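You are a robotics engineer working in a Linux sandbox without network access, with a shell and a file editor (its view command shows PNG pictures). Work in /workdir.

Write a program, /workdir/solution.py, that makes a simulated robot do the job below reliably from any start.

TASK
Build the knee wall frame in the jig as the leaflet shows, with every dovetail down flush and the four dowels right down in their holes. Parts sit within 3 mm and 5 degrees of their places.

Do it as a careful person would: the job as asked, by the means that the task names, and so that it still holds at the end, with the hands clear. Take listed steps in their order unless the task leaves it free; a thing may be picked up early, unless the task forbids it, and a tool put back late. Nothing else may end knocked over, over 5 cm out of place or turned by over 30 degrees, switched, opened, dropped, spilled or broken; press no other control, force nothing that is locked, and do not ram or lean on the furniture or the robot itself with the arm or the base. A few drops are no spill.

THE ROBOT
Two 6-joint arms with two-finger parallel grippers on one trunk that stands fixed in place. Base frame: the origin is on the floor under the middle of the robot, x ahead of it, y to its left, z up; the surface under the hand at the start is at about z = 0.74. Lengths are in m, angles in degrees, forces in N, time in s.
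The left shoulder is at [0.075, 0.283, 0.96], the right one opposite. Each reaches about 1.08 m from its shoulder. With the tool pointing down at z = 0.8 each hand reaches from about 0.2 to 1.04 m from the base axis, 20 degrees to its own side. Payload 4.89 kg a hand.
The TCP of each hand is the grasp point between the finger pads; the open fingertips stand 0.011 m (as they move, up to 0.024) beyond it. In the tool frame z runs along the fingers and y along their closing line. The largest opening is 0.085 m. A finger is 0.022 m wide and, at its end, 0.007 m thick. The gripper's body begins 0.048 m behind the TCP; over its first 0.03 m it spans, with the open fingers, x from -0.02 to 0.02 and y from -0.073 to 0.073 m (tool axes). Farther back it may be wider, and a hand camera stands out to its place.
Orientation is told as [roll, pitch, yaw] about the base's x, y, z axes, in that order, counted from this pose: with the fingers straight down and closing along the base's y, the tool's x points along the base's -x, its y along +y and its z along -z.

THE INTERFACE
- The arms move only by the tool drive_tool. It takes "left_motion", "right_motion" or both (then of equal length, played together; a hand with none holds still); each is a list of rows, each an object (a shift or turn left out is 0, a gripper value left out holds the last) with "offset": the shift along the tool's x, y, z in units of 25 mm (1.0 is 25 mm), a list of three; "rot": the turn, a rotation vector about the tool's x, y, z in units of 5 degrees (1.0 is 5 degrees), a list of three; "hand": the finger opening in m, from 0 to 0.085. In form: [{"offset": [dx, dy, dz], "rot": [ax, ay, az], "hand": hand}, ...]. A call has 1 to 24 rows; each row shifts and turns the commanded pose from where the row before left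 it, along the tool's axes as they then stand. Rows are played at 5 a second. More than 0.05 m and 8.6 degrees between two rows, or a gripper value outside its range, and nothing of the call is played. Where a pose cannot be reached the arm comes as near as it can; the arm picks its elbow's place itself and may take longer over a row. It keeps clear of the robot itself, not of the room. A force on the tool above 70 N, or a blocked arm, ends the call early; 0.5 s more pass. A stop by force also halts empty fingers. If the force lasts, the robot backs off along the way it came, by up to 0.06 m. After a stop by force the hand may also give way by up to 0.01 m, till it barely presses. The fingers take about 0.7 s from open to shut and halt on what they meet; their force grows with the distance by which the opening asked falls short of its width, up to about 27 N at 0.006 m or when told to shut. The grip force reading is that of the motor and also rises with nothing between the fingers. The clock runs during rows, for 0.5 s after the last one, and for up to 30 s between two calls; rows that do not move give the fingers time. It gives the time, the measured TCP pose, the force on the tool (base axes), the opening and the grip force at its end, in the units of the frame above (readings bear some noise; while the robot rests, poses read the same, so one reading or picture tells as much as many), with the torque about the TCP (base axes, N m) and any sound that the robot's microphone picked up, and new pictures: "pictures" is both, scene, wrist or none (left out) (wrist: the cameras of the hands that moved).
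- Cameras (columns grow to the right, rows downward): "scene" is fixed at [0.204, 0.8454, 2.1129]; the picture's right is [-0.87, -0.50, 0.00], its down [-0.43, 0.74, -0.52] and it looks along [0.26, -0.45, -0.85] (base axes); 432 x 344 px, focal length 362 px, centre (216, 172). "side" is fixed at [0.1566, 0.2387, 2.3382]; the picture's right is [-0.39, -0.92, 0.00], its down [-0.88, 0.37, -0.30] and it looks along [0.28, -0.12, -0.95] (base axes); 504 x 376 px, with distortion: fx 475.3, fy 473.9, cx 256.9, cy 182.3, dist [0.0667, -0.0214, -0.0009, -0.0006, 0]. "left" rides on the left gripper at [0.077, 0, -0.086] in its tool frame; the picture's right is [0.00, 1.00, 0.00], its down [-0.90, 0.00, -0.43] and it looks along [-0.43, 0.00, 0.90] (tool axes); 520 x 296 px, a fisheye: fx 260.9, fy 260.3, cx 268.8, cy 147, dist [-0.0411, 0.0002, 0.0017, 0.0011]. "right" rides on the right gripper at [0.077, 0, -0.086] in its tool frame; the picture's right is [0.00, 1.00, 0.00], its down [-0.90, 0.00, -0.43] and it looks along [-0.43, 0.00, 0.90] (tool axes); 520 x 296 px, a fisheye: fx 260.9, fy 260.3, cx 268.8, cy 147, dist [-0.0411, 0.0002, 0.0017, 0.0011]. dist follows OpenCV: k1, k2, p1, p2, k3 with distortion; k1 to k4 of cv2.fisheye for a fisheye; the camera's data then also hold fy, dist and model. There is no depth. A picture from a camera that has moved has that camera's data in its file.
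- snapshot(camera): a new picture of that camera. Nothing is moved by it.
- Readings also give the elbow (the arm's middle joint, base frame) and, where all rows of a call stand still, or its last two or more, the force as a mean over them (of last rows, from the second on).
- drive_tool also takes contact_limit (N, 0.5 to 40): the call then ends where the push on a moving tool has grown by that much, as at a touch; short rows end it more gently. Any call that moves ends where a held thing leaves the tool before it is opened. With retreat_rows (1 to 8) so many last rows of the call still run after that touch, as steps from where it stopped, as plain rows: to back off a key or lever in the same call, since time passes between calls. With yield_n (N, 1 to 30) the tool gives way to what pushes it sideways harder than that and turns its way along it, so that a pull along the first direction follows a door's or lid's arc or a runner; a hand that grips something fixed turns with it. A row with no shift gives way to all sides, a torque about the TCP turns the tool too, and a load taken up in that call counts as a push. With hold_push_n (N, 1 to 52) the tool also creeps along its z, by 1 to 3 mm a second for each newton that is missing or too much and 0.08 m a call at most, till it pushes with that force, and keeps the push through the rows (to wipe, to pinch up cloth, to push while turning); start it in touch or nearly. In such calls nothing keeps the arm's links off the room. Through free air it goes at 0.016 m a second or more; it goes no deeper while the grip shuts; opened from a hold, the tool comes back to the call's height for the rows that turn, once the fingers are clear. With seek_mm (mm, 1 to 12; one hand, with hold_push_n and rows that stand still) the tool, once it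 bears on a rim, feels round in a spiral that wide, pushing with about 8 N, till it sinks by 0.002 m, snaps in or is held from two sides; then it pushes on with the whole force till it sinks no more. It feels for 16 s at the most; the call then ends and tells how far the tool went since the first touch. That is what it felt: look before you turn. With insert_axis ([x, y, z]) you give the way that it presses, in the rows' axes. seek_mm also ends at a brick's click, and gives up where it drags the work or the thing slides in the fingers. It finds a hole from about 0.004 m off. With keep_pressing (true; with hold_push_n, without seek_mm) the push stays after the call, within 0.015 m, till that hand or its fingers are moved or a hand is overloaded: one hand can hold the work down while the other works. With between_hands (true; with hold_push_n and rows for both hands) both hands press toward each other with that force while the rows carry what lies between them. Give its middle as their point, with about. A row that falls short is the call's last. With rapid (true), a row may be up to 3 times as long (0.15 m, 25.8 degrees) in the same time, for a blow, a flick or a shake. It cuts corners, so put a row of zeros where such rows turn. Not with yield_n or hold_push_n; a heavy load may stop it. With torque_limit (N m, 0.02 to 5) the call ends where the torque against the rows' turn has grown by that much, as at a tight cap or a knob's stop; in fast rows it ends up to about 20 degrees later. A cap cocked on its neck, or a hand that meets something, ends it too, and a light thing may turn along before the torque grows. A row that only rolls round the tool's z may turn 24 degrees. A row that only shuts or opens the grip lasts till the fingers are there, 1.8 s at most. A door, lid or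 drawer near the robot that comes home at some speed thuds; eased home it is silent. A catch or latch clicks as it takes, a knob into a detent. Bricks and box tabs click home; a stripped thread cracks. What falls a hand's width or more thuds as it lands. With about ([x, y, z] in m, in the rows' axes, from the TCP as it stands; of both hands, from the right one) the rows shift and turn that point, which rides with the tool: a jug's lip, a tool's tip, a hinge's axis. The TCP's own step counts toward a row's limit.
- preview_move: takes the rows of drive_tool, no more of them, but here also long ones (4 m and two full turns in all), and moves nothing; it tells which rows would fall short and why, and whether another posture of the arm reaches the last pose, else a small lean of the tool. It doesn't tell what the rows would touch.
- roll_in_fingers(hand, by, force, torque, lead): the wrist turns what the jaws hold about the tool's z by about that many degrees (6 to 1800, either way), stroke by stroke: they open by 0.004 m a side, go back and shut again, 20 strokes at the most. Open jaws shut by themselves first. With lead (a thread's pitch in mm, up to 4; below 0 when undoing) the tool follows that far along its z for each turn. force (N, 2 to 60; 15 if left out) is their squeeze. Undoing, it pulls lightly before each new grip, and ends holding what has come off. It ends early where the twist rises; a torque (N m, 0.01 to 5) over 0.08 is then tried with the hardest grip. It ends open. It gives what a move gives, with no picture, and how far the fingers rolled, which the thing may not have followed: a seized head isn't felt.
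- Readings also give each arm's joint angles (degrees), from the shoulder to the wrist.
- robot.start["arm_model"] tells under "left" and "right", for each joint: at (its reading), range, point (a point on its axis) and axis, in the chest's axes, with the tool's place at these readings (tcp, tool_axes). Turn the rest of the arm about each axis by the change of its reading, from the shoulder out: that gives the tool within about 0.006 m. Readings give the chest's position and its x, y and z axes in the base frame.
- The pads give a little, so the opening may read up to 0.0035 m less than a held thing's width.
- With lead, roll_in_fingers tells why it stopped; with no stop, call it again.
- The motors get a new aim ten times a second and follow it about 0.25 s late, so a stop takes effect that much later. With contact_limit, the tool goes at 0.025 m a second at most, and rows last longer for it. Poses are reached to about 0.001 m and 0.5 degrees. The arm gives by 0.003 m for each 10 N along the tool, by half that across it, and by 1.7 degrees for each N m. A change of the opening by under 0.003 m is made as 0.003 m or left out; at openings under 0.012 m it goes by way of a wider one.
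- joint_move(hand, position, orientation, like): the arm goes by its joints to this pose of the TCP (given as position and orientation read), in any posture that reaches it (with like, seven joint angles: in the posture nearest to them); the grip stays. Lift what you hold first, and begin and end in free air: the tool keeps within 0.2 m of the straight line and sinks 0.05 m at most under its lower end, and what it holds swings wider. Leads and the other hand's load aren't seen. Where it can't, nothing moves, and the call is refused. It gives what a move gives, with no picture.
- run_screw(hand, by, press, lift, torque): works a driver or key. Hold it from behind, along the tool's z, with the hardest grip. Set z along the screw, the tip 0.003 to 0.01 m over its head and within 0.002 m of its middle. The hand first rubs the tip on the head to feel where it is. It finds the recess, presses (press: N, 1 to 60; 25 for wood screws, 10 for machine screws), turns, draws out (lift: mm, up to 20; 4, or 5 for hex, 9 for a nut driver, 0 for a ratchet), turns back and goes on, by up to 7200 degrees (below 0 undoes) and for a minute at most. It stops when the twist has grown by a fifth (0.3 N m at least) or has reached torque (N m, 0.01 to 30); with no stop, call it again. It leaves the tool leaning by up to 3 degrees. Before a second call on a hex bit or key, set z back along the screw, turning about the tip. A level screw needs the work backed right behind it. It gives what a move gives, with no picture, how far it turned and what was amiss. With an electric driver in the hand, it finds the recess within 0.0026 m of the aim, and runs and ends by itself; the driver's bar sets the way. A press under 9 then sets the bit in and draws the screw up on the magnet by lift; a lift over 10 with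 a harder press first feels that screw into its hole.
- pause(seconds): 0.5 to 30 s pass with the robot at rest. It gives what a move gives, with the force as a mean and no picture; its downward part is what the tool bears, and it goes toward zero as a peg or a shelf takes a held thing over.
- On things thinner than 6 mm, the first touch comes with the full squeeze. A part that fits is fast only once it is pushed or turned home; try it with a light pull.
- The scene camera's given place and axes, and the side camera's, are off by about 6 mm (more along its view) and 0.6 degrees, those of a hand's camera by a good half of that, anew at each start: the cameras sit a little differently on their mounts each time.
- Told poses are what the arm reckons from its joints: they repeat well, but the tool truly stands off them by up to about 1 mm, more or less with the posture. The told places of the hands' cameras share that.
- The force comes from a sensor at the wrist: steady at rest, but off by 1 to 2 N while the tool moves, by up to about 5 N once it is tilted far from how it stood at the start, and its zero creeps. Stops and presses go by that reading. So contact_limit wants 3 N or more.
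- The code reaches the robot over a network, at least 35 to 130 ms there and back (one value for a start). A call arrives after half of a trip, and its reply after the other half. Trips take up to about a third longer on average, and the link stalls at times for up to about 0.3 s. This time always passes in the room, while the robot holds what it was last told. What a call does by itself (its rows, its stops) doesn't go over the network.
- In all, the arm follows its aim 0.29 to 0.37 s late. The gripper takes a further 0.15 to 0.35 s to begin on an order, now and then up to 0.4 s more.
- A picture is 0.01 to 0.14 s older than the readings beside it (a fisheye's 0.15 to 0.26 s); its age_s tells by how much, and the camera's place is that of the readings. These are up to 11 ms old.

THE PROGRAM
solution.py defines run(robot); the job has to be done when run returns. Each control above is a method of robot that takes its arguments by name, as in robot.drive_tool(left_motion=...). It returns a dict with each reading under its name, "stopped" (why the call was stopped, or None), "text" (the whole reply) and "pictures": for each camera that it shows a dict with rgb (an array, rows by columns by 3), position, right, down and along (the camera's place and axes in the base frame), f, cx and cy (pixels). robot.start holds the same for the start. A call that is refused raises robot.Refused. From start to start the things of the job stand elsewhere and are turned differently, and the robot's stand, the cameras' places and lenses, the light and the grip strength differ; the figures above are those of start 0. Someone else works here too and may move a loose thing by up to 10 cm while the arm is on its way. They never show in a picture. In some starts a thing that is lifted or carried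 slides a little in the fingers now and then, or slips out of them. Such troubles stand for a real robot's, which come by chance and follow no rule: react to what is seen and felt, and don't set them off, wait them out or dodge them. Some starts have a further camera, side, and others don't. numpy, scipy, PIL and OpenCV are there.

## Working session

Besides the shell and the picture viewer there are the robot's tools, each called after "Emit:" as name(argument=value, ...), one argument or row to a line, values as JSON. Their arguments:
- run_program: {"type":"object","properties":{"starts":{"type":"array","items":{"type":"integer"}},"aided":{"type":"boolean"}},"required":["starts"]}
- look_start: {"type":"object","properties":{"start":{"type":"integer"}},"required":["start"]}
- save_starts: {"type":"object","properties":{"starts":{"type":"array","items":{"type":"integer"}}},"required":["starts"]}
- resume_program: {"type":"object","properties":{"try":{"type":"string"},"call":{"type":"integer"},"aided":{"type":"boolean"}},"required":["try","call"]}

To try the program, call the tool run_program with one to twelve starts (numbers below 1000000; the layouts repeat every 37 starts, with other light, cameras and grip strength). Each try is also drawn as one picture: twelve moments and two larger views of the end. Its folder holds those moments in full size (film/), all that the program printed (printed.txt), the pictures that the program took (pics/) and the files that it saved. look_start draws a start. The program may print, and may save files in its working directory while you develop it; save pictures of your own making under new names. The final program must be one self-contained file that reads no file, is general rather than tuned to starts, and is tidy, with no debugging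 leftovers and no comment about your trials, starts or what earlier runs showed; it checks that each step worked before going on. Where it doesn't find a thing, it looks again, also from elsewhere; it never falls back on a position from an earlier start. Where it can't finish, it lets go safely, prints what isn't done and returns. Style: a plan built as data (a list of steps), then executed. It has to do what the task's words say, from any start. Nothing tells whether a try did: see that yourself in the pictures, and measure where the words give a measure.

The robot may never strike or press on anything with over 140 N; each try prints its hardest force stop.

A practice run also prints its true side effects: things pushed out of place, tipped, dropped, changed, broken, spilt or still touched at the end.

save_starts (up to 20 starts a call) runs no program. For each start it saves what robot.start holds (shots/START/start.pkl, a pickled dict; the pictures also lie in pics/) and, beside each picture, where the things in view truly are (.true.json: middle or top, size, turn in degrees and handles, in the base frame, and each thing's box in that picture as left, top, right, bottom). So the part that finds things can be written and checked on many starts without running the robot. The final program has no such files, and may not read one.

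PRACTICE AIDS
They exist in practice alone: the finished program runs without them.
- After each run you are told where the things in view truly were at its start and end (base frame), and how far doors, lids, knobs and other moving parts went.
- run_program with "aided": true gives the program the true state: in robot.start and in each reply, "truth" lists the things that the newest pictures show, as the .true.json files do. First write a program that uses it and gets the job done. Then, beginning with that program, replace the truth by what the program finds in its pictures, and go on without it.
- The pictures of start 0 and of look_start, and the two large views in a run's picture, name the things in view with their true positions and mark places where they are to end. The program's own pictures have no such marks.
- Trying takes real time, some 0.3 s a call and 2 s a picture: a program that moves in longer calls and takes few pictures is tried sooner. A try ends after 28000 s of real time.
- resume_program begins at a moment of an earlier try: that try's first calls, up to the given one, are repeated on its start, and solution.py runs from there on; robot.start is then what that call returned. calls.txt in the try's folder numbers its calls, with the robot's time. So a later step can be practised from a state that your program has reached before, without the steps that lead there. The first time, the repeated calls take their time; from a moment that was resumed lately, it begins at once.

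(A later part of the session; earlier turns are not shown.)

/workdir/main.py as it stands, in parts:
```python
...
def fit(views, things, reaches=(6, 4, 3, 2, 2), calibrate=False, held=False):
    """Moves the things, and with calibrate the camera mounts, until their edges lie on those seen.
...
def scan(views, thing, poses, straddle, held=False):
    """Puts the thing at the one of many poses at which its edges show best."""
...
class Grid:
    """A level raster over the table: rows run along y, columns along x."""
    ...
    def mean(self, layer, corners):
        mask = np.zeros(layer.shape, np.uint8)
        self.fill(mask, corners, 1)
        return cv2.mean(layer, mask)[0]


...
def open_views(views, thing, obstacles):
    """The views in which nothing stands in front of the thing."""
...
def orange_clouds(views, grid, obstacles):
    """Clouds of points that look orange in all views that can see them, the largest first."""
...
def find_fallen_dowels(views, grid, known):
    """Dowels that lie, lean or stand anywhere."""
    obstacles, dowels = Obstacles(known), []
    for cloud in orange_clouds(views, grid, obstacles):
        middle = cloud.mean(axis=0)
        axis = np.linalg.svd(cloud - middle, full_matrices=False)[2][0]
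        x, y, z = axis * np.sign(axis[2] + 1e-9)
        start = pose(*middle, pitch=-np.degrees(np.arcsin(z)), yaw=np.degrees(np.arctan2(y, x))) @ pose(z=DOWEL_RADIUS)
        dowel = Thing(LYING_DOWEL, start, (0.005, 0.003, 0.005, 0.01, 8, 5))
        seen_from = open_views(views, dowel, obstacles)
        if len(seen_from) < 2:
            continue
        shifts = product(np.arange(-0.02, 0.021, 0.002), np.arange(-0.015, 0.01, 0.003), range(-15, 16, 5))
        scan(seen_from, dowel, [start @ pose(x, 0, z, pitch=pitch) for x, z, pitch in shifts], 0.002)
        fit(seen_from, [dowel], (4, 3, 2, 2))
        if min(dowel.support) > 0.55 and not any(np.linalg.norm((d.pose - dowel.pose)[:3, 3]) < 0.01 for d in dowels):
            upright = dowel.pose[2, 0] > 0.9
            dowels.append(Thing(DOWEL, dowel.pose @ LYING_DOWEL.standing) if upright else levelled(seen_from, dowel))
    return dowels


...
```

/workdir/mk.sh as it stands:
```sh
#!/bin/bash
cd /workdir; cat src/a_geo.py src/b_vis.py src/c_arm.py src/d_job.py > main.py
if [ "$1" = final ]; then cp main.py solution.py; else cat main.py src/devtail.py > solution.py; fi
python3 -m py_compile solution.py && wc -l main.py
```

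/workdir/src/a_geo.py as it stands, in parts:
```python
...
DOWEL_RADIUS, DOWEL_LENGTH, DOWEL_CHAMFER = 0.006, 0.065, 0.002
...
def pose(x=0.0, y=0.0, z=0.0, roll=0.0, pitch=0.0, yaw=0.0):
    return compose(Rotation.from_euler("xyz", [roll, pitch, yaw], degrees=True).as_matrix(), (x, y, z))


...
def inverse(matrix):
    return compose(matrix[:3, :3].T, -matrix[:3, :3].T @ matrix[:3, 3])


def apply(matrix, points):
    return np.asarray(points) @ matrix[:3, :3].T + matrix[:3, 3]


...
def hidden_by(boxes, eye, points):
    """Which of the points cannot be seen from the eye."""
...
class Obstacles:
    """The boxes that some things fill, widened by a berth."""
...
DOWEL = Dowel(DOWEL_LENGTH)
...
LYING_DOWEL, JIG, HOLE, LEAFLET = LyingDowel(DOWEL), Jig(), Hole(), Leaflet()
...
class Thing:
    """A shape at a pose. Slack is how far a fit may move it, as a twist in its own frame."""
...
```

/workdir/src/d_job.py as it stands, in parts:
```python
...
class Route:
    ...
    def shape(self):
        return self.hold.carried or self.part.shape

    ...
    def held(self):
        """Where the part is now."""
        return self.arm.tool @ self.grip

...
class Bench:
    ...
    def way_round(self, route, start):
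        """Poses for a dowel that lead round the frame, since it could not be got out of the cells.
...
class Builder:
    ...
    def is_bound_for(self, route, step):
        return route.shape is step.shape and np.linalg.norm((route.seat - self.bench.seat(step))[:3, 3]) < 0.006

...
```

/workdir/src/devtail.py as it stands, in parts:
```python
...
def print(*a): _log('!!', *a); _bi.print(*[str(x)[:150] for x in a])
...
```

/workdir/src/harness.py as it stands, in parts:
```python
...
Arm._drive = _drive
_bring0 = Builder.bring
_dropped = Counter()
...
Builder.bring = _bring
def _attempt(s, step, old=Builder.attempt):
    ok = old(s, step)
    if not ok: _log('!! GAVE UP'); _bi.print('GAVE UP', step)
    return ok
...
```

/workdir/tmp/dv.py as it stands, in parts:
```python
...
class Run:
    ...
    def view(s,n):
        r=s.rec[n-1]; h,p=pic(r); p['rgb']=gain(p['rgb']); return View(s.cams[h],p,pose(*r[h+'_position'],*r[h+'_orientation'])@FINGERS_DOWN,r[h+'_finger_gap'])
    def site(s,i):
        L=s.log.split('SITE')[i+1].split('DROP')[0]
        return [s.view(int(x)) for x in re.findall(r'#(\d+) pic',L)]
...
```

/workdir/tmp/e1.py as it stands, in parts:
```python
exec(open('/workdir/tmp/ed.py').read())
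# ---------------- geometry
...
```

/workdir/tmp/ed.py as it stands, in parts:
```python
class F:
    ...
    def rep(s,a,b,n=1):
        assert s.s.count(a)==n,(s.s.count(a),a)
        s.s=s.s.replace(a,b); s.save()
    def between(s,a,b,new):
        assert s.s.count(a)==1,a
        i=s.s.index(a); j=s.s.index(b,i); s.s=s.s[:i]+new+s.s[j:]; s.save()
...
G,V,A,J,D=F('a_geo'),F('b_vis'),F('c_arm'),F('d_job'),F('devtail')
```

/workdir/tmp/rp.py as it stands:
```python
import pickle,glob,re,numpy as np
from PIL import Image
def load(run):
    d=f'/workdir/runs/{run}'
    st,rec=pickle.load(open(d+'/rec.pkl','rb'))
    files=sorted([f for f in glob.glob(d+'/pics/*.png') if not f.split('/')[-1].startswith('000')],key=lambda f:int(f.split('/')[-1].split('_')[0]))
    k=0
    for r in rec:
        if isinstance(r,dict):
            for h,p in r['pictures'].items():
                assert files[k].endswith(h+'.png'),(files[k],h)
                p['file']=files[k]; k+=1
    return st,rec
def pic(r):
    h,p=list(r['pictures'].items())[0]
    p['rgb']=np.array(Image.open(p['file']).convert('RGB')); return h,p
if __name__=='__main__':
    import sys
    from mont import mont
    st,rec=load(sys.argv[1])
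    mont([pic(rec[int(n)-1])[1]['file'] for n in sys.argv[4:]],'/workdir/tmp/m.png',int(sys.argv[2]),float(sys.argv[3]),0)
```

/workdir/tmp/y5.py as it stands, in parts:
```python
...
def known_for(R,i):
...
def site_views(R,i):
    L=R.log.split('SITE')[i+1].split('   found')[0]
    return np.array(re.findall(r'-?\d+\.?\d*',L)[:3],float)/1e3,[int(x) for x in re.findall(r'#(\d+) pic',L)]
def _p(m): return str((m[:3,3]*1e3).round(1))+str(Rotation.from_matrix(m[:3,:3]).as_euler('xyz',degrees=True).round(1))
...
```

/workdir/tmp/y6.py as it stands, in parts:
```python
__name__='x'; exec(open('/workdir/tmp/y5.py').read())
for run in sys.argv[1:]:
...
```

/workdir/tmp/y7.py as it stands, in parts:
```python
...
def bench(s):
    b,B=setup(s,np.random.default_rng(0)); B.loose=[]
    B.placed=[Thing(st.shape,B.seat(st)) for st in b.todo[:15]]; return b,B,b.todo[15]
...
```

```bash
cd /workdir; sed -n 301,740p src/d_job.py; cat tmp/y5.py
```

```text
        self.travel(self.use(arm), tool, WIDE_OPEN)
        return arm.look()

    # Finding things

    def sweep(self, arm):
        """Pictures of the jig and of the arm's own side of the table."""
        side, middle = arm.side, 0.05 + 0.45 * arm.side
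        stations = [(0.55, 0.05 + 0.1 * side, 1.24, 0, 20), (0.72, middle - 0.16 * side, 1.2, 0, 0),
                    (0.72, middle + 0.1 * side, 1.2, 0, 5), (0.65, middle - 0.05 * side, 1.15, 0, 20),
                    (0.45, middle + 0.18 * side, 1.22, 0, 15), (0.42, middle - 0.1 * side, 1.22, 0, 20),
                    (0.62, middle - 0.05 * side, 1.15, 90 * side, 15)]
        views = [self.look_from(arm, camera_at(*station)) for station in stations]
        arm.camera.grey = table_grey(views)
        return views

    def study_jig(self, arm):
        """Close pictures of the stops from opposite sides, which show up the camera's mounting error."""
        views = []
        for x, yaws in ((-0.181, (90, -90)), (0.181, (-90, 90))):
            x, y, _ = apply(self.bench.jig.pose, (x, 0.19 * arm.side, 0))
            views += [self.look_from(arm, camera_at(x, y - 0.077 * np.sign(yaw), 1.0, yaw, 5)) for yaw in yaws]
        return views

    def survey(self):
        bench, views = self.bench, []
        bench.jig = None
        for arm in self.arms:
            views += self.sweep(arm)
            bench.jig = bench.jig or find_jig(views)
            if bench.jig:
                views += self.study_jig(arm)
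        if not bench.jig:
            raise Setback("the jig is not to be seen")
        fit(views, [bench.jig], (12, 8, 8, 6, 4, 3, 2), calibrate=True)
        grid = Grid((0.72, 0.03), (0.5, 0.87))
        timbers = find_timbers(views, grid, [step.shape for step in self.todo if step.shape is not DOWEL], [])
        fit(views, [bench.jig] + timbers, (4, 3, 2, 2, 2), calibrate=True)
        if min(bench.jig.support) < 0.6:
            raise Setback("the jig does not look as it should")
        bench.loose = timbers + find_racked_dowels(views, grid, timbers)
        bench.leaflet = find_leaflet(views, bench.jig)
        covered = np.vstack([apply(bench.jig.pose, JIG.points)] + [footprint(part) for part in bench.loose])
        bench.bounds = covered[:, :2].min(axis=0), covered[:, :2].max(axis=0)

    def missing(self):
        return Counter(step.shape for step in self.todo) - Counter(part.shape.kind for part in self.bench.loose)

    def missing_timbers(self):
        return [shape for shape in self.missing().elements() if shape is not DOWEL]

    def stations(self, arm, site, height, yaws):
        """Tool poses round a spot from which the camera looks at it."""
        for yaw in yaws:
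            tools = (pose(site[0] - nearer, site[1], height, yaw=yaw) @ pose(-0.04) @ FINGERS_DOWN
                     for nearer in np.arange(0, 0.3, 0.04))
            yield from islice((tool for tool in tools if arm.reaches(tool)
                               and self.bench.clears_leaflet(tool, hand_points(WIDE_OPEN))), 1)

    def inspect(self, site):
        """Looks at a spot from all round for what is missing; returns spots that need a closer look."""
        bench, arm = self.bench, self.arm_for(site)
        turn = 25 * self.searches
        height = 0.96 if set(self.missing()) == {DOWEL} else 1.02
        views = [self.look_from(arm, tool) for tool in self.stations(arm, site, height, range(turn - 150, 151, 50))]
        if len(views) < 2:
            return []
        for part in [part for part in bench.loose if np.linalg.norm(part.pose[:2, 3] - site[:2]) < 0.35]:
            if not self.still_there(views, part):
                bench.loose.remove(part)
        grid, unknown = Grid(site[:2], (0.3, 0.3)), []
        if self.missing_timbers():
            bench.loose += find_timbers(views, grid, self.missing_timbers(), bench.loose + bench.placed)
        if self.missing_timbers():
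            strays, unknown = find_strays(views, grid, self.missing_timbers(), bench.things())
            bench.loose += [levelled(views, stray) for stray in strays]
        if self.missing()[DOWEL]:
            bench.loose += find_racked_dowels(views, grid, bench.loose + bench.placed)
        if self.missing()[DOWEL]:
            dowels = find_fallen_dowels(views, Grid(site[:2], (0.27, 0.27), 0.003), bench.things())
            bench.loose += dowels[:self.missing()[DOWEL]]
        return [spot for spot in unknown if np.linalg.norm((spot - site)[:2]) > 0.06]

    def still_there(self, views, part):
        """Brings the part's pose up to date, unless it is gone. Its edges are weaker among other wood."""
        seen = Thing(part.shape, part.pose, ON_THE_TABLE if abs(part.pose[2, 2]) > 0.999 else NEARLY_KNOWN)
        views = open_views(views, seen, Obstacles(self.bench.things(without=part)))
        if not views:
            return True
        fit(views, [seen], (8, 6, 4, 3, 2, 2))
        needed = (0.65, 0.65) if level_under(part) == TABLE and part.shape.kind is not DOWEL else (0.45, 0.3)
        if np.any(seen.support < np.array(needed)):
            return False
        part.pose = seen.pose
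        return True

    def track_down(self, step):
        """Follows up where things went astray, then the rest of the table if the step's part is missing."""
        leads, self.leads = self.leads, []
        last = leads[-1] if leads else self.bench.jig.pose[:3, 3]
        everywhere = apply(self.bench.jig.pose, list(product((-0.08, 0.22), (-0.52, -0.18, 0.18, 0.52), (0,))))
        everywhere = sorted(everywhere, key=lambda site: np.linalg.norm(site - last))
        for site in leads + everywhere * (self.searches < SEARCHES):
            if self.missing()[step.shape] or (self.missing() and any(site is lead for lead in leads)):
                for spot in self.inspect(site)[:2]:
                    if self.missing()[step.shape]:
                        self.inspect(spot)
        self.searches += bool(self.missing()[step.shape])

    # Handling a part

    def reach_for(self, route):
        """Brings the fingers to the part, after a last look at it."""
        arm, part, hold = self.use(route.arm), route.part, route.hold
        self.bench.tried[arm, hold] += 20
        self.travel(arm, backed_off(route.grasp, LOOK_BACK), hold.opening)
        if not self.still_there([arm.look()], part):
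            self.lose(part, part.pose[:3, 3])
            raise Setback(f"the {part.shape.name} is no longer where it was")
        arm.settle(backed_off(route.grasp, 0.045))
        touched = arm.feel(route.grasp, force=8 if hold.margin > 0 else 15, stride=0.005)
        if touched and np.linalg.norm((arm.tool - route.grasp)[:3, 3]) > 0.002:
            self.lose(part, part.pose[:3, 3])
            raise Setback(f"the fingers met something on the way to the {part.shape.name}")

    def grasp(self, route):
        self.reach_for(route)
        route.arm.set_fingers(0)
        self.carrying = route
        route.grip, route.bias = centred(inverse(route.arm.tool) @ route.grasp @ route.hold.grip), np.eye(4)
        self.check_hold()

    def gauge(self):
        """Measures the grip on a timber that still stands flat, which shows up the bias of such a measurement."""
        route, view = self.carrying, self.carrying.arm.look()
        if not self.measure_grip(view, route.shape.solid) or np.linalg.norm(route.tip) > 10:
            self.release()
            raise Setback(f"the {route.shape.name} is not in the fingers as it should be")
        held = Thing(route.shape.solid, route.held)
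        if level_under(route.part) and level_under(held) and abs(route.held[2, 1]) < 0.03:
            route.bias = inverse(route.held) @ levelled([view], held, held=True).pose
            route.grip = centred(route.grip @ route.bias)

    def lose(self, part, site):
        self.bench.loose.remove(part)
        self.leads.append(site)

    def holds_part(self):
        return abs(self.carrying.arm.reading("finger_gap") - self.carrying.hold.span) < 0.004

    def check_hold(self):
        if not self.holds_part():
            raise Setback(f"the {self.carrying.shape.name} is not in the fingers")

    def measure_grip(self, view, shape):
        """Finds how the part sits in the fingers, and tells whether it could be made out."""
        route = self.carrying
        self.check_hold()
        held = find_held(view, shape, route.grip @ inverse(route.bias))
        if held:
            route.grip = centred(inverse(view.tool) @ held.pose @ route.bias)
        return bool(held)

    def lift(self):
        route = self.carrying
        start, lift = route.arm.tool, self.bench.lift(route, route.held)
        if lift > 0.005:
            route.arm.move(raised(start, min(lift, 0.03)), stride=0.01)
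            self.check_hold()
            route.arm.move(self.bench.lifted(route.arm, start, lift), stride=0.02)
        self.check_hold()

    def carry(self):
        """Takes the part to above its seat; a dowel stops just short of the frame."""
        route, arm = self.carrying, self.carrying.arm
        self.lift()
        way = self.bench.way_round(route, route.held[:3, 3]) if route.shape.kind is DOWEL else []
        way = [tool for tool in map(route.tool_for, way) if self.bench.can_pass(arm, tool)]
        for tool in way or [route.tool_for(raised(route.seat, self.bench.lift(route, route.seat)))]:
            self.travel(arm, tool)
        self.check_hold()

    def lower(self, clear, has_caught=lambda: False):
        """Lowers the part from this far above its seat until it goes no further; a brush in passing does not count."""
        route, arm = self.carrying, self.carrying.arm
        arm.settle(route.tool_for(raised(route.seat, min(clear + 0.009, self.bench.lift(route, route.seat)))))
        goal = route.tool_for(raised(route.seat, -route.shape.sink))
        for _ in range(5):
            before = arm.tool[2, 3]
            touched = arm.feel(goal, force=route.shape.push)
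            self.check_hold()
            if has_caught() or not touched or not goal[2, 3] + 0.006 < arm.tool[2, 3] < before - 0.001:
                return

    def fit_timber(self):
        """Lowers the timber into the frame. An end that catches tips it, and the next try aims off from there."""
        def has_caught():
            if not self.measure_grip(route.arm.look(), route.shape):
                raise Setback(f"the {route.shape.name} cannot be made out over its place")
            return abs(route.held[2, 0]) > 0.045

        route = self.carrying
        if not self.measure_grip(route.arm.look(), route.shape.solid) or np.linalg.norm(route.tip) > MOST_TIP:
            raise Setback(f"the {route.shape.name} has shifted too far in the fingers")
        self.lower(0.025 if route.shape is PLATE else HEIGHT, has_caught)
        if not is_seated(route.shape, route.held, route.seat):
            route.seat = route.seat @ pose(-0.0012 * np.sign(route.held[2, 0]))
            raise Setback(f"the {route.shape.name} did not go right down")

    def fit_dowel(self):
        route, view = self.carrying, self.carrying.arm.look()
        self.measure_grip(view, DOWEL)
        if np.linalg.norm(route.tip) > MOST_TIP:
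            raise Setback("the dowel has shifted too far in the fingers")
        route.seat = find_hole(view, route.seat)
        self.lower(HOLE_DEPTH)
        if route.held[2, 3] - route.seat[2, 3] > HOLE_DEPTH - 0.015:
            raise Setback("the dowel did not go into its hole")

    def release(self):
        """Lets go and draws back. The part then counts as astray until it has been seen."""
        route, self.carrying = self.carrying, None
        self.lose(route.part, route.held[:3, 3])
        route.arm.set_fingers(route.hold.opening)
        route.arm.move(backed_off(route.arm.tool, 0.04), backed_off(route.arm.tool, LOOK_BACK), stride=0.02)

    def set_down(self):
        self.carry()
        self.lower(HEIGHT)
        self.release()

    def put_away(self):
        self.carrying.seat = self.bench.resting_place(self.carrying)
        self.set_down()

    # Setting things right

    def roll_over(self, route):
        """Rolls a toppled timber over its edge, past the point of balance, and eases it down."""
        arm, shape = route.arm, route.shape
        self.grasp(route)
        tools = rolled(arm.tool, route.part)
        arm.move(*(raised(tool, 0.002) for tool in tools), stride=0.01)
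        arm.feel(raised(tools[-1], -0.002), force=4, stride=0.0005)
        self.carrying = None
        self.lose(route.part, arm.tool[:3, 3])
        arm.set_fingers(shape.width + 0.004)
        arm.move(backed_off(arm.tool, 0.07), stride=0.004)
        arm.move(raised(arm.tool, 0.1))

    def slide(self, route):
        """Drags or pushes a part along the surface that it lies on."""
        arm, part = route.arm, route.part
        move = inverse(part.pose) @ route.seat
        self.reach_for(route)
        self.lose(part, route.seat[:3, 3])
        if route.hold.span:
            arm.set_fingers(0)
        start = raised(arm.tool, 0.002 * bool(route.hold.span))
        arm.feel(start, part.pose @ move @ inverse(part.pose) @ start, force=15, stride=0.005)
        arm.set_fingers(route.hold.opening)
        arm.move(backed_off(arm.tool, 0.06), stride=0.01)

    def move_aside(self, route):
        self.grasp(route)
        self.set_down()

    def sort_out(self, part):
        """Makes one move toward having the part upright and free."""
        bench, step = self.bench, next(step for step in self.todo if step.shape is part.shape.kind)
        if route := bench.rolling(part):
            self.roll_over(route)
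        elif route := bench.way_aside(part, step):
            self.move_aside(route)
        elif not isinstance(part.shape, Dowel) and (route := bench.way_out(part)):
            self.slide(route)
        else:
            self.lose(part, part.pose[:3, 3])
            raise Setback(f"there is no way to take the {part.shape.name} from where it lies")

    def choose(self, step, parts):
        """The route for this step, such that the part's twin can still be set as well."""
        twins = [other for other in self.todo if other is not step and other.shape is step.shape]
        routes = [route for route in (self.bench.route(part, step) for part in parts) if route]
        if len(routes) == 2 and len(twins) == 1:
            for route in routes:
                rest = self.bench.route(parts[route.part is parts[0]], twins[0])
                route.cost += rest.cost if rest else 1000
        return min(routes, key=lambda route: route.cost, default=None)

    def prepare(self, step):
        """Deals with what has fallen or shifted, and returns the step's route; None if its part is in already."""
        bench, seats = self.bench, [self.bench.seat(step) @ pose(yaw=turn) for turn in step.shape.symmetries]
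        if step.shape is DOWEL and self.leads and self.dowel_is_home(self.arm_for(seats[0][:3, 3]), seats[0]):
            return None
        for _ in range(ATTEMPTS):
            self.track_down(step)
            parts = [part for part in bench.loose if part.shape.kind is step.shape]
            if not parts:
                raise Setback(f"no {step.shape.name} is to be seen")
            for part, seat in product(parts, seats):
                if part.shape is step.shape and is_seated(part.shape, part.pose, seat):
                    bench.loose.remove(part)
                    return None
            stray = max(filter(is_astray, bench.loose), key=lambda part: part.pose[2, 3], default=None)
            if stray and stray.shape is not step.shape:
                self.sort_out(stray)
            elif route := self.choose(step, [stray] if stray else parts):
                return route
            else:
                self.sort_out(stray or parts[0])
        raise Setback(f"the {step.shape.name} cannot be got ready")

    # The steps

    def dowel_rise(self, arm, seat):
        """How far the dowel in this hole stands proud of its place; None if none is seen there."""
        tools = self.stations(arm, seat[:3, 3], seat[2, 3] + 0.09, sorted(range(-120, 121, 30), key=abs))
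        nearest = min(tools, key=lambda tool: round(np.linalg.norm((tool @ pose(-0.04) - seat)[:2, 3]), 2))
        views, dowel = [self.look_from(arm, nearest)], Thing(SET_DOWEL, seat, (0.001, 0.001, 0.004) + (1e-5,) * 3)
        scan(views, dowel, [raised(seat, rise) for rise in np.arange(-0.002, HOLE_DEPTH, 0.001)], 0.0012)
        fit(views, [dowel], (3, 2, 2))
        return dowel.pose[2, 3] - seat[2, 3] if min(dowel.support) > 0.5 else None

    def press_down(self, arm, top):
        """Presses on the top of a set dowel with the shut fingertips, and tells how far down they got."""
        tools = [backed_off(compose((top @ hold.tool)[:3, :3], top[:3, 3]), fingertip_reach(0)) for hold in DOWEL.holds]
        tools = [tool for tool in tools if self.bench.can_pass(arm, raised(tool, 0.05)) and self.bench.can_pass(arm, tool)]
        tool = min(tools, key=lambda tool: awkwardness(tool) + 300 * tool[2, 2])
        self.travel(arm, raised(tool, 0.05), 0)
        arm.settle(raised(tool, 0.01))
        arm.feel(raised(tool, -HOLE_DEPTH), force=18)
        sunk = tool[2, 3] - arm.tool[2, 3]
        arm.move(raised(arm.tool, 0.05))
        return sunk

    def dowel_is_home(self, arm, seat):
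        """Looks whether a dowel is right down in this hole, and presses it home if it stands proud."""
        rise = self.dowel_rise(arm, seat)
        if rise is not None and rise > 0.002:
            rise -= self.press_down(arm, raised(seat, rise))
        return rise is not None and abs(rise) < 0.004

    def confirm(self, route):
        """Checks the part that has just been let go."""
        if route.shape is DOWEL:
            in_place = self.dowel_is_home(route.arm, route.seat)
        else:
            seen = Thing(route.shape, route.seat, (0.001, 0.001, 0.005, 0.3, 1, 0.5))
            fit([route.arm.look()], [seen], (4, 3, 2, 2))
            in_place = seen.support[0] > 0.65 and abs(seen.pose[2, 3] - route.seat[2, 3]) < 0.004
        if not in_place:
            raise Setback(f"the {route.shape.name} is not seen in its place")
        self.leads.pop()

    def set_part(self, step):
        if not self.carrying:
            route = self.prepare(step)
            if route is None:
                return
            self.grasp(route)
            if step.shape is not DOWEL:
                self.gauge()
        route = self.carrying
        self.carry()
        if step.shape is DOWEL:
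            self.fit_dowel()
        else:
            self.fit_timber()
        self.release()
        self.confirm(route)

    def recover(self, step):
        """Notes where a part slipped out; a part still held gets one more try, then a fresh grasp."""
        route = self.carrying
        if not route:
            return
        route.arm.set_fingers(0)
        route.setbacks += 1
        if not self.holds_part():
            self.carrying = None
            self.lose(route.part, route.arm.tool[:3, 3])
            route.arm.set_fingers(route.hold.opening)
        elif route.setbacks > 4:
            self.release()
        elif route.setbacks > 2 or np.linalg.norm(route.tip) > MOST_TIP or not self.is_bound_for(route, step):
            self.put_away()

    def is_bound_for(self, route, step):
        return route.shape is step.shape and np.linalg.norm((route.seat - self.bench.seat(step))[:3, 3]) < 0.006

    def attempt(self, step):
        self.bench.tried.clear()
        self.searches = 0
        for _ in range(ATTEMPTS):
            if succeeds(self.set_part, step):
                return True
            while self.carrying and not succeeds(self.recover, step):
                pass
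            if self.searches > SEARCHES:
                break
        return False

    def build(self):
        if any(succeeds(self.survey) for _ in range(3)):
            while self.todo and self.attempt(self.todo[0]):
                step = self.todo.pop(0)
                self.bench.placed.append(Thing(step.shape, self.bench.seat(step)))
        if self.carrying and not succeeds(self.put_away) and self.carrying:
            succeeds(self.release)
        for arm in self.arms:
            succeeds(self.park, arm)


def succeeds(action, *arguments):
    try:
        action(*arguments)
        return True
    except Setback as setback:
        print(f"Setback: {setback}.")
        return False


def is_astray(part):
    """Whether it is a timber that does not stand upright on the table."""
    return isinstance(part.shape, Bar) and not (isinstance(part.shape, Timber) and level_under(part) == TABLE)


def camera_at(x, y, z, yaw, tilt):
    """The tool pose that has the hand's camera at this place."""
    return pose(x, y, z, pitch=tilt, yaw=yaw) @ FINGERS_DOWN @ pose(-0.077, 0, 0.086)


def run(robot):
    builder = Builder(robot, build_plan())
    builder.build()
    for step in builder.todo:
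        print(f"Not done: {step}.")
    if not builder.todo:
        print("The frame is built and dowelled.")
# replay inspections: RUN site-indices
exec(open('/workdir/tmp/v1.py').read())
import time
def known_for(R,i):
    head=R.log.split('SITE')[:i+1]; txt='SITE'.join(head); plan=build_plan(); names=[str(s) for s in plan]
    k=names.index(re.findall(r'^== (.*)',txt,re.M)[-1])
    SH={'wall ':PLATE,'end s':END_STUD,'jamb ':JAMB_STUD,'noggi':NOGGING,'hatch':HATCH_RAIL,'jack ':JACK_STUD,'dowel':RACKED_DOWEL}
    st=[Thing(SH[x[:5]],P(x[5:])) for x in re.search(r'stock (.*)',txt).group(1).split('; ')]
    gr=[P(x)[:2,3] for x in re.findall(r'grasp (\[.*?\]\[.*?\])',txt)]
    st=[t for t in st if not any(np.linalg.norm(g-t.pose[:2,3])<(0.02 if t.shape is RACKED_DOWEL else 0.045) for g in gr)]
    if 'start6' in R.name: st.append(Thing(HATCH_RAIL,P('587.1 567.9 803 0 0 3.4')))
    return plan[k],st+[Thing(JIG,R.jig),Thing(LEAFLET,R.jig@pose(0.3,0.22,TABLE-FRAME_TOP))]+[Thing(s.shape,R.jig@pose(s.x,s.y,0.025*(s.shape is DOWEL),yaw=s.yaw)) for s in plan[:k]]
def site_views(R,i):
    L=R.log.split('SITE')[i+1].split('   found')[0]
    return np.array(re.findall(r'-?\d+\.?\d*',L)[:3],float)/1e3,[int(x) for x in re.findall(r'#(\d+) pic',L)]
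def _p(m): return str((m[:3,3]*1e3).round(1))+str(Rotation.from_matrix(m[:3,:3]).as_euler('xyz',degrees=True).round(1))
import os
if os.environ.get('VERB'):
    src=open('/workdir/main.py').read(); src=src[src.index('def identify'):src.index('def find_strays')]
    exec(src.replace("thing))\n","thing)); print('      ',type(shape).__name__,shape.width,round(score,2),thing.support.round(2),round(pattern,2),round(sunk*1e3),'=',round(found[-1][0],2),_p(thing.pose))\n"))
if __name__=='__main__':
  ims=[]
  for a in sys.argv[1:]:
    run,ii=a.split(':'); R=Run(run)
    for i in map(int,ii.split(',')):
        step,known=known_for(R,i); site,ns=site_views(R,i); views=[R.view(n) for n in ns]; t0=time.time()
        key=step.shape.name.split()[0][:4]
        print(run,i,site,{(tuple(t['centre']),t['yaw'],t['tilt']) for n in ns for t in R.rec[n-1].get('truth',[]) if key in t['name'] and np.linalg.norm((t['centre']-site)[:2])<0.2})
        if step.shape is DOWEL: found=find_fallen_dowels(views,Grid(site[:2],(0.27,0.27),0.003),known); unknown=[]
        else:
            found,unknown=find_strays(views,Grid(site[:2],(0.3,0.3)),[step.shape],known)
            for t in found: print('    raw',type(t.shape).__name__,t.shape.width,_p(t.pose),t.support.round(2))
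            found=[levelled(views,t) for t in found]
        for t in found:
            print('    ->',type(t.shape).__name__,_p(t.pose),t.support.round(2),'centre',(apply(t.pose,(0,0,-t.shape.height/2))*1e3).round(1),level_under(t))
        print('    unknown',np.round(unknown,3).tolist(),round(time.time()-t0))
        for v in views[1::3][:2]:
            c=v.project(apply(inverse(v.pose),found[0].pose[:3,3] if found else site*(1,1,0)+(0,0,0.77))).astype(int).clip((65,55),(455,241))
            ims.append(overlay(v,found,3,(c[0]-65,c[1]-55,c[0]+65,c[1]+55)))
  save(ims,4)
```

```bash
cd /workdir; cat tmp/v1.py tmp/dv.py tmp/ed.py tmp/ev.sh; cat > tmp/y9.py <<'E'
import sys
A=sys.argv[1:]; __name__='x'
exec(open('/workdir/tmp/y5.py').read())
run,ii=A[0].split(':'); R=Run(run)
for i in map(int,ii.split(',')):
    step,known=known_for(R,i); site,ns=site_views(R,i); views=[R.view(n) for n in ns]
    grid=Grid(site[:2],(0.27,0.27),0.003); obstacles=Obstacles(known)
    print(i,site,{(tuple(t['centre']),t['yaw'],t['tilt']) for n in ns for t in R.rec[n-1].get('truth',[]) if 'dowel' in t['name'] and np.linalg.norm((t['centre']-site)[:2])<0.2})
    for cloud in orange_clouds(views,grid,obstacles):
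        middle = cloud.mean(axis=0)
        axis = np.linalg.svd(cloud - middle, full_matrices=False)[2][0]
        x, y, z = axis * np.sign(axis[2] + 1e-9)
        start = pose(*middle, pitch=-np.degrees(np.arcsin(z)), yaw=np.degrees(np.arctan2(y, x))) @ pose(z=DOWEL_RADIUS)
        dowel = Thing(LYING_DOWEL, start, (0.005, 0.003, 0.005, 0.01, 8, 5))
        def hs(eye):
            edges = dowel.shape.edges(apply(inverse(dowel.pose), eye))
            return hidden_by(obstacles.boxes, eye, apply(dowel.pose, edges.points)).mean()
        print(len(cloud),_p(start),[round(hs(v.pose[:3,3]),2) for v in views])
        seen_from = open_views(views, dowel, obstacles)
        if len(seen_from)<2: continue
        shifts = product(np.arange(-0.02, 0.021, 0.002), np.arange(-0.015, 0.01, 0.003), range(-15, 16, 5))
        scan(seen_from, dowel, [start @ pose(x, 0, z, pitch=pitch) for x, z, pitch in shifts], 0.002)
        fit(seen_from, [dowel], (4, 3, 2, 2)); print('   ',_p(dowel.pose),dowel.support)
E
python3 tmp/y9.py 016_start14:0,2,3
```

```text
import sys; sys.path.insert(0,'/workdir/tmp')
exec(open('/workdir/tmp/dv.py').read())
def overlay(v,things,S=3,crop=None):
    im=cv2.resize(v.rgb,None,fx=S,fy=S,interpolation=cv2.INTER_CUBIC)
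    for t,c in zip(things,[(255,0,0),(0,255,0),(0,0,255),(255,0,255)]*5):
        rel=inverse(v.pose)@t.pose; e=t.shape.edges(inverse(rel)[:3,3])
        for p in v.project(apply(rel,e.points)):
            cv2.circle(im,(int((p[0]+0.5)*S),int((p[1]+0.5)*S)),1,c,-1)
    if crop: im=im[crop[1]*S:crop[3]*S,crop[0]*S:crop[2]*S]
    return im
def P(s):
    a=np.array(re.findall(r'-?\d+\.?\d*',s),float); return pose(*a[:3]/1e3,*a[3:6])
def save(ims,cols=2,f='/workdir/tmp/m.png'):
    while len(ims)%cols: ims.append(ims[0]*0)
    Image.fromarray(np.vstack([np.hstack(ims[i:i+cols]) for i in range(0,len(ims),cols)])).save(f)
import sys; sys.path.insert(0,'/workdir/tmp')
exec(open('/workdir/main.py').read())
from rp import *
import os
GAIN=float(os.environ.get('GAIN',1))
def gain(im):
    return im if GAIN==1 else np.clip(im*GAIN+np.random.default_rng(0).normal(size=im.shape)*(2 if GAIN<1 else 0),0,255).astype(np.uint8)
class Run:
    def __init__(s,run):
        s.name=run; s.st,s.rec=load(run); s.log=open(f'/workdir/runs/{run}/log.txt').read()
        L=[l for l in s.log.split('\n') if 'calib' in l][-1]
        s.cams={h:Camera(twisted(np.array(m.split(),float)*[1e-3,1e-3,1e-3,1,1,1]),np.ones(3)) for h,m in zip(('right','left'),re.findall(r"'\[(.*?)\]'",L))}
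        j=re.findall(r"\[(.*?)\]",L); s.jig=pose(*np.array(j[0].split(),float)/1e3,*np.array(j[1].split(),float))
        s.n=[k+1 for k,r in enumerate(s.rec) if isinstance(r,dict) and r['pictures']]
        g=[l for l in s.log.split('\n') if l.startswith('   grey')]
        for k,(h,c) in enumerate(s.cams.items()): c.grey=np.array(eval(g[0][8:])[k]) if g else table_grey([s.view(n) for n in s.n if h in s.rec[n-1]['pictures']][:7] if 0 else [s.view(n) for n in [n for n in s.n if h in s.rec[n-1]['pictures']][:7]])
    def view(s,n):
        r=s.rec[n-1]; h,p=pic(r); p['rgb']=gain(p['rgb']); return View(s.cams[h],p,pose(*r[h+'_position'],*r[h+'_orientation'])@FINGERS_DOWN,r[h+'_finger_gap'])
    def site(s,i):
        L=s.log.split('SITE')[i+1].split('DROP')[0]
        return [s.view(int(x)) for x in re.findall(r'#(\d+) pic',L)]
def rect(v,P,hx,hy,res=0.00025):
    g=Grid((0,0),(hx,hy),res); pts=apply(P,g.at(0)).astype(np.float32)
    px=v.project(apply(inverse(v.pose),pts)); im=cv2.remap(v.rgb,px,None,cv2.INTER_CUBIC)
    for k in range(-20,21):
        c=int(round((k*0.01+hx)/res)); r=int(round((k*0.01+hy)/res))
        if 0<=c<im.shape[1]: im[:6,c]=(255,0,0); im[-6:,c]=(255,0,0)
        if 0<=r<im.shape[0]: im[r,:6]=(255,0,0); im[r,-6:]=(255,0,0)
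    return im[::-1]
class F:
    def __init__(s,n): s.p=f'/workdir/src/{n}.py'; s.s=open(s.p).read()
    def rep(s,a,b,n=1):
        assert s.s.count(a)==n,(s.s.count(a),a)
        s.s=s.s.replace(a,b); s.save()
    def between(s,a,b,new):
        assert s.s.count(a)==1,a
        i=s.s.index(a); j=s.s.index(b,i); s.s=s.s[:i]+new+s.s[j:]; s.save()
    def save(s): open(s.p,'w').write(s.s)
G,V,A,J,D=F('a_geo'),F('b_vis'),F('c_arm'),F('d_job'),F('devtail')
#!/bin/bash
# events of a run, from the n-th "==" line on
grep -E "^==|route|SITE|found|truth|ROLL|ASIDE|SLIDE|FORCED|^!!|Traceback|Error" /workdir/runs/$1/log.txt | awk -v pat="$2" '$0 ~ pat {on=1} on' | sed 's/-0\.0\b/0/g; s/\b0\.0\b/0/g; s/grip \[[^]]*\]\[[^]]*\] //' | cut -c1-${3:-190}
0 [ 0.8922 -0.0963  0.9241] {((0.895, -0.053, 0.777), -90.0, 0), ((0.895, -0.008, 0.777), -90.0, 0), ((0.895, 0.037, 0.777), -90.0, 0), ((0.858, -0.099, 0.766), -62.0, 74)}
414 [853.4 -98.1 772.4][  0.  -22.2   6. ] [np.float64(0.0), np.float64(0.16), np.float64(0.3), np.float64(0.24), np.float64(0.12), np.float64(0.03), np.float64(0.0)]
    [856.5 -98.1 772.7][ -0.3 -17.4   6.8] [0.85051546 0.77685493]
2 [ 0.8809 -0.0956  0.8688] {((0.814, -0.06, 0.807), -121.0, 0), ((0.863, -0.097, 0.767), 32.0, 72)}
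411 [856.6 -96.5 772.9][ -0.  -23.1  -0.7] [np.float64(0.12), np.float64(0.17), np.float64(0.22), np.float64(0.29), np.float64(0.12), np.float64(0.0), np.float64(0.0)]
    [861.3 -96.7 773.7][ -0.  -17.2  -0.6] [0.86426117 0.53322259]
3 [ 0.8449 -0.0805  0.8149] {((0.814, -0.06, 0.807), -121.0, 0), ((0.863, -0.097, 0.767), 32.0, 72)}
379 [858.3 -96.7 773.5][  0.  -24.3   1.1] [np.float64(0.11), np.float64(0.16), np.float64(0.24), np.float64(0.32), np.float64(0.17), np.float64(0.0), np.float64(0.0)]
    [861.5 -96.5 773.8][  0.6 -16.8  -0.7] [0.86769759 0.46677741]
```

```bash
cd /workdir; python3 - <<'E'
exec(open('/workdir/tmp/ed.py').read())
V.rep("""        if min(dowel.support) > 0.55 and not any(np.linalg.norm((d.pose - dowel.pose)[:3, 3]) < 0.01 for d in dowels):
""","""        is_new = all(np.linalg.norm((other.pose - dowel.pose)[:3, 3]) > 0.01 for other in dowels)
        if is_new and min(dowel.support) > 0.35 and np.mean(dowel.support) > 0.57:
""")
H=F('harness')
H.between("_bring0 = Builder.bring","def _attempt",'''_carry0 = Builder.carry
_dropped = Counter()
def _carry(s):
    global _rng
    if _rng is None: _rng = np.random.default_rng(int(abs(s.bench.jig.pose[:2, 3].sum()) * 1e7) + SEED)
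    st = s.todo[0]; r = s.carrying
    if _dropped[st] < REPEAT and s.is_bound_for(r, st) and not r.setbacks:
        _dropped[st] += 1
        if _rng.random() < CHANCE.get(st.shape, CHANCE.get(None, 0)):
            way = [r.held] + (s.bench.way_round(r, r.held[:3, 3]) if st.shape is DOWEL else [r.seat])
            d = np.linalg.norm(np.diff([m[:2, 3] for m in way], axis=0), axis=1).sum()
            _H['rows'] = int(_rng.integers(5, 10) if _rng.random() < 0.35 else _rng.integers(10, 12 + d / 0.03))
    try: return _carry0(s)
    finally: _H['rows'] = None
Builder.carry = _carry
''')
E
./mk.sh; python3 tmp/y5.py 016_start14:0,2,3
```

```text
1944 main.py
016_start14 0 [ 0.8922 -0.0963  0.9241] {((0.895, -0.053, 0.777), -90.0, 0), ((0.895, -0.008, 0.777), -90.0, 0), ((0.895, 0.037, 0.777), -90.0, 0), ((0.858, -0.099, 0.766), -62.0, 74)}
    -> LyingDowel [856.5 -98.1 772.7][ -0.3 -17.4   6.8] [0.85 0.78] centre [858.2 -97.9 767. ] None
    unknown [] 2
016_start14 2 [ 0.8809 -0.0956  0.8688] {((0.814, -0.06, 0.807), -121.0, 0), ((0.863, -0.097, 0.767), 32.0, 72)}
    -> LyingDowel [861.3 -96.7 773.7][ -0.  -17.2  -0.6] [0.86 0.53] centre [863.1 -96.7 768. ] None
    unknown [] 1
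016_start14 3 [ 0.8449 -0.0805  0.8149] {((0.814, -0.06, 0.807), -121.0, 0), ((0.863, -0.097, 0.767), 32.0, 72)}
    -> LyingDowel [861.5 -96.5 773.8][  0.6 -16.8  -0.7] [0.87 0.47] centre [863.2 -96.5 768. ] None
    unknown [] 1
```

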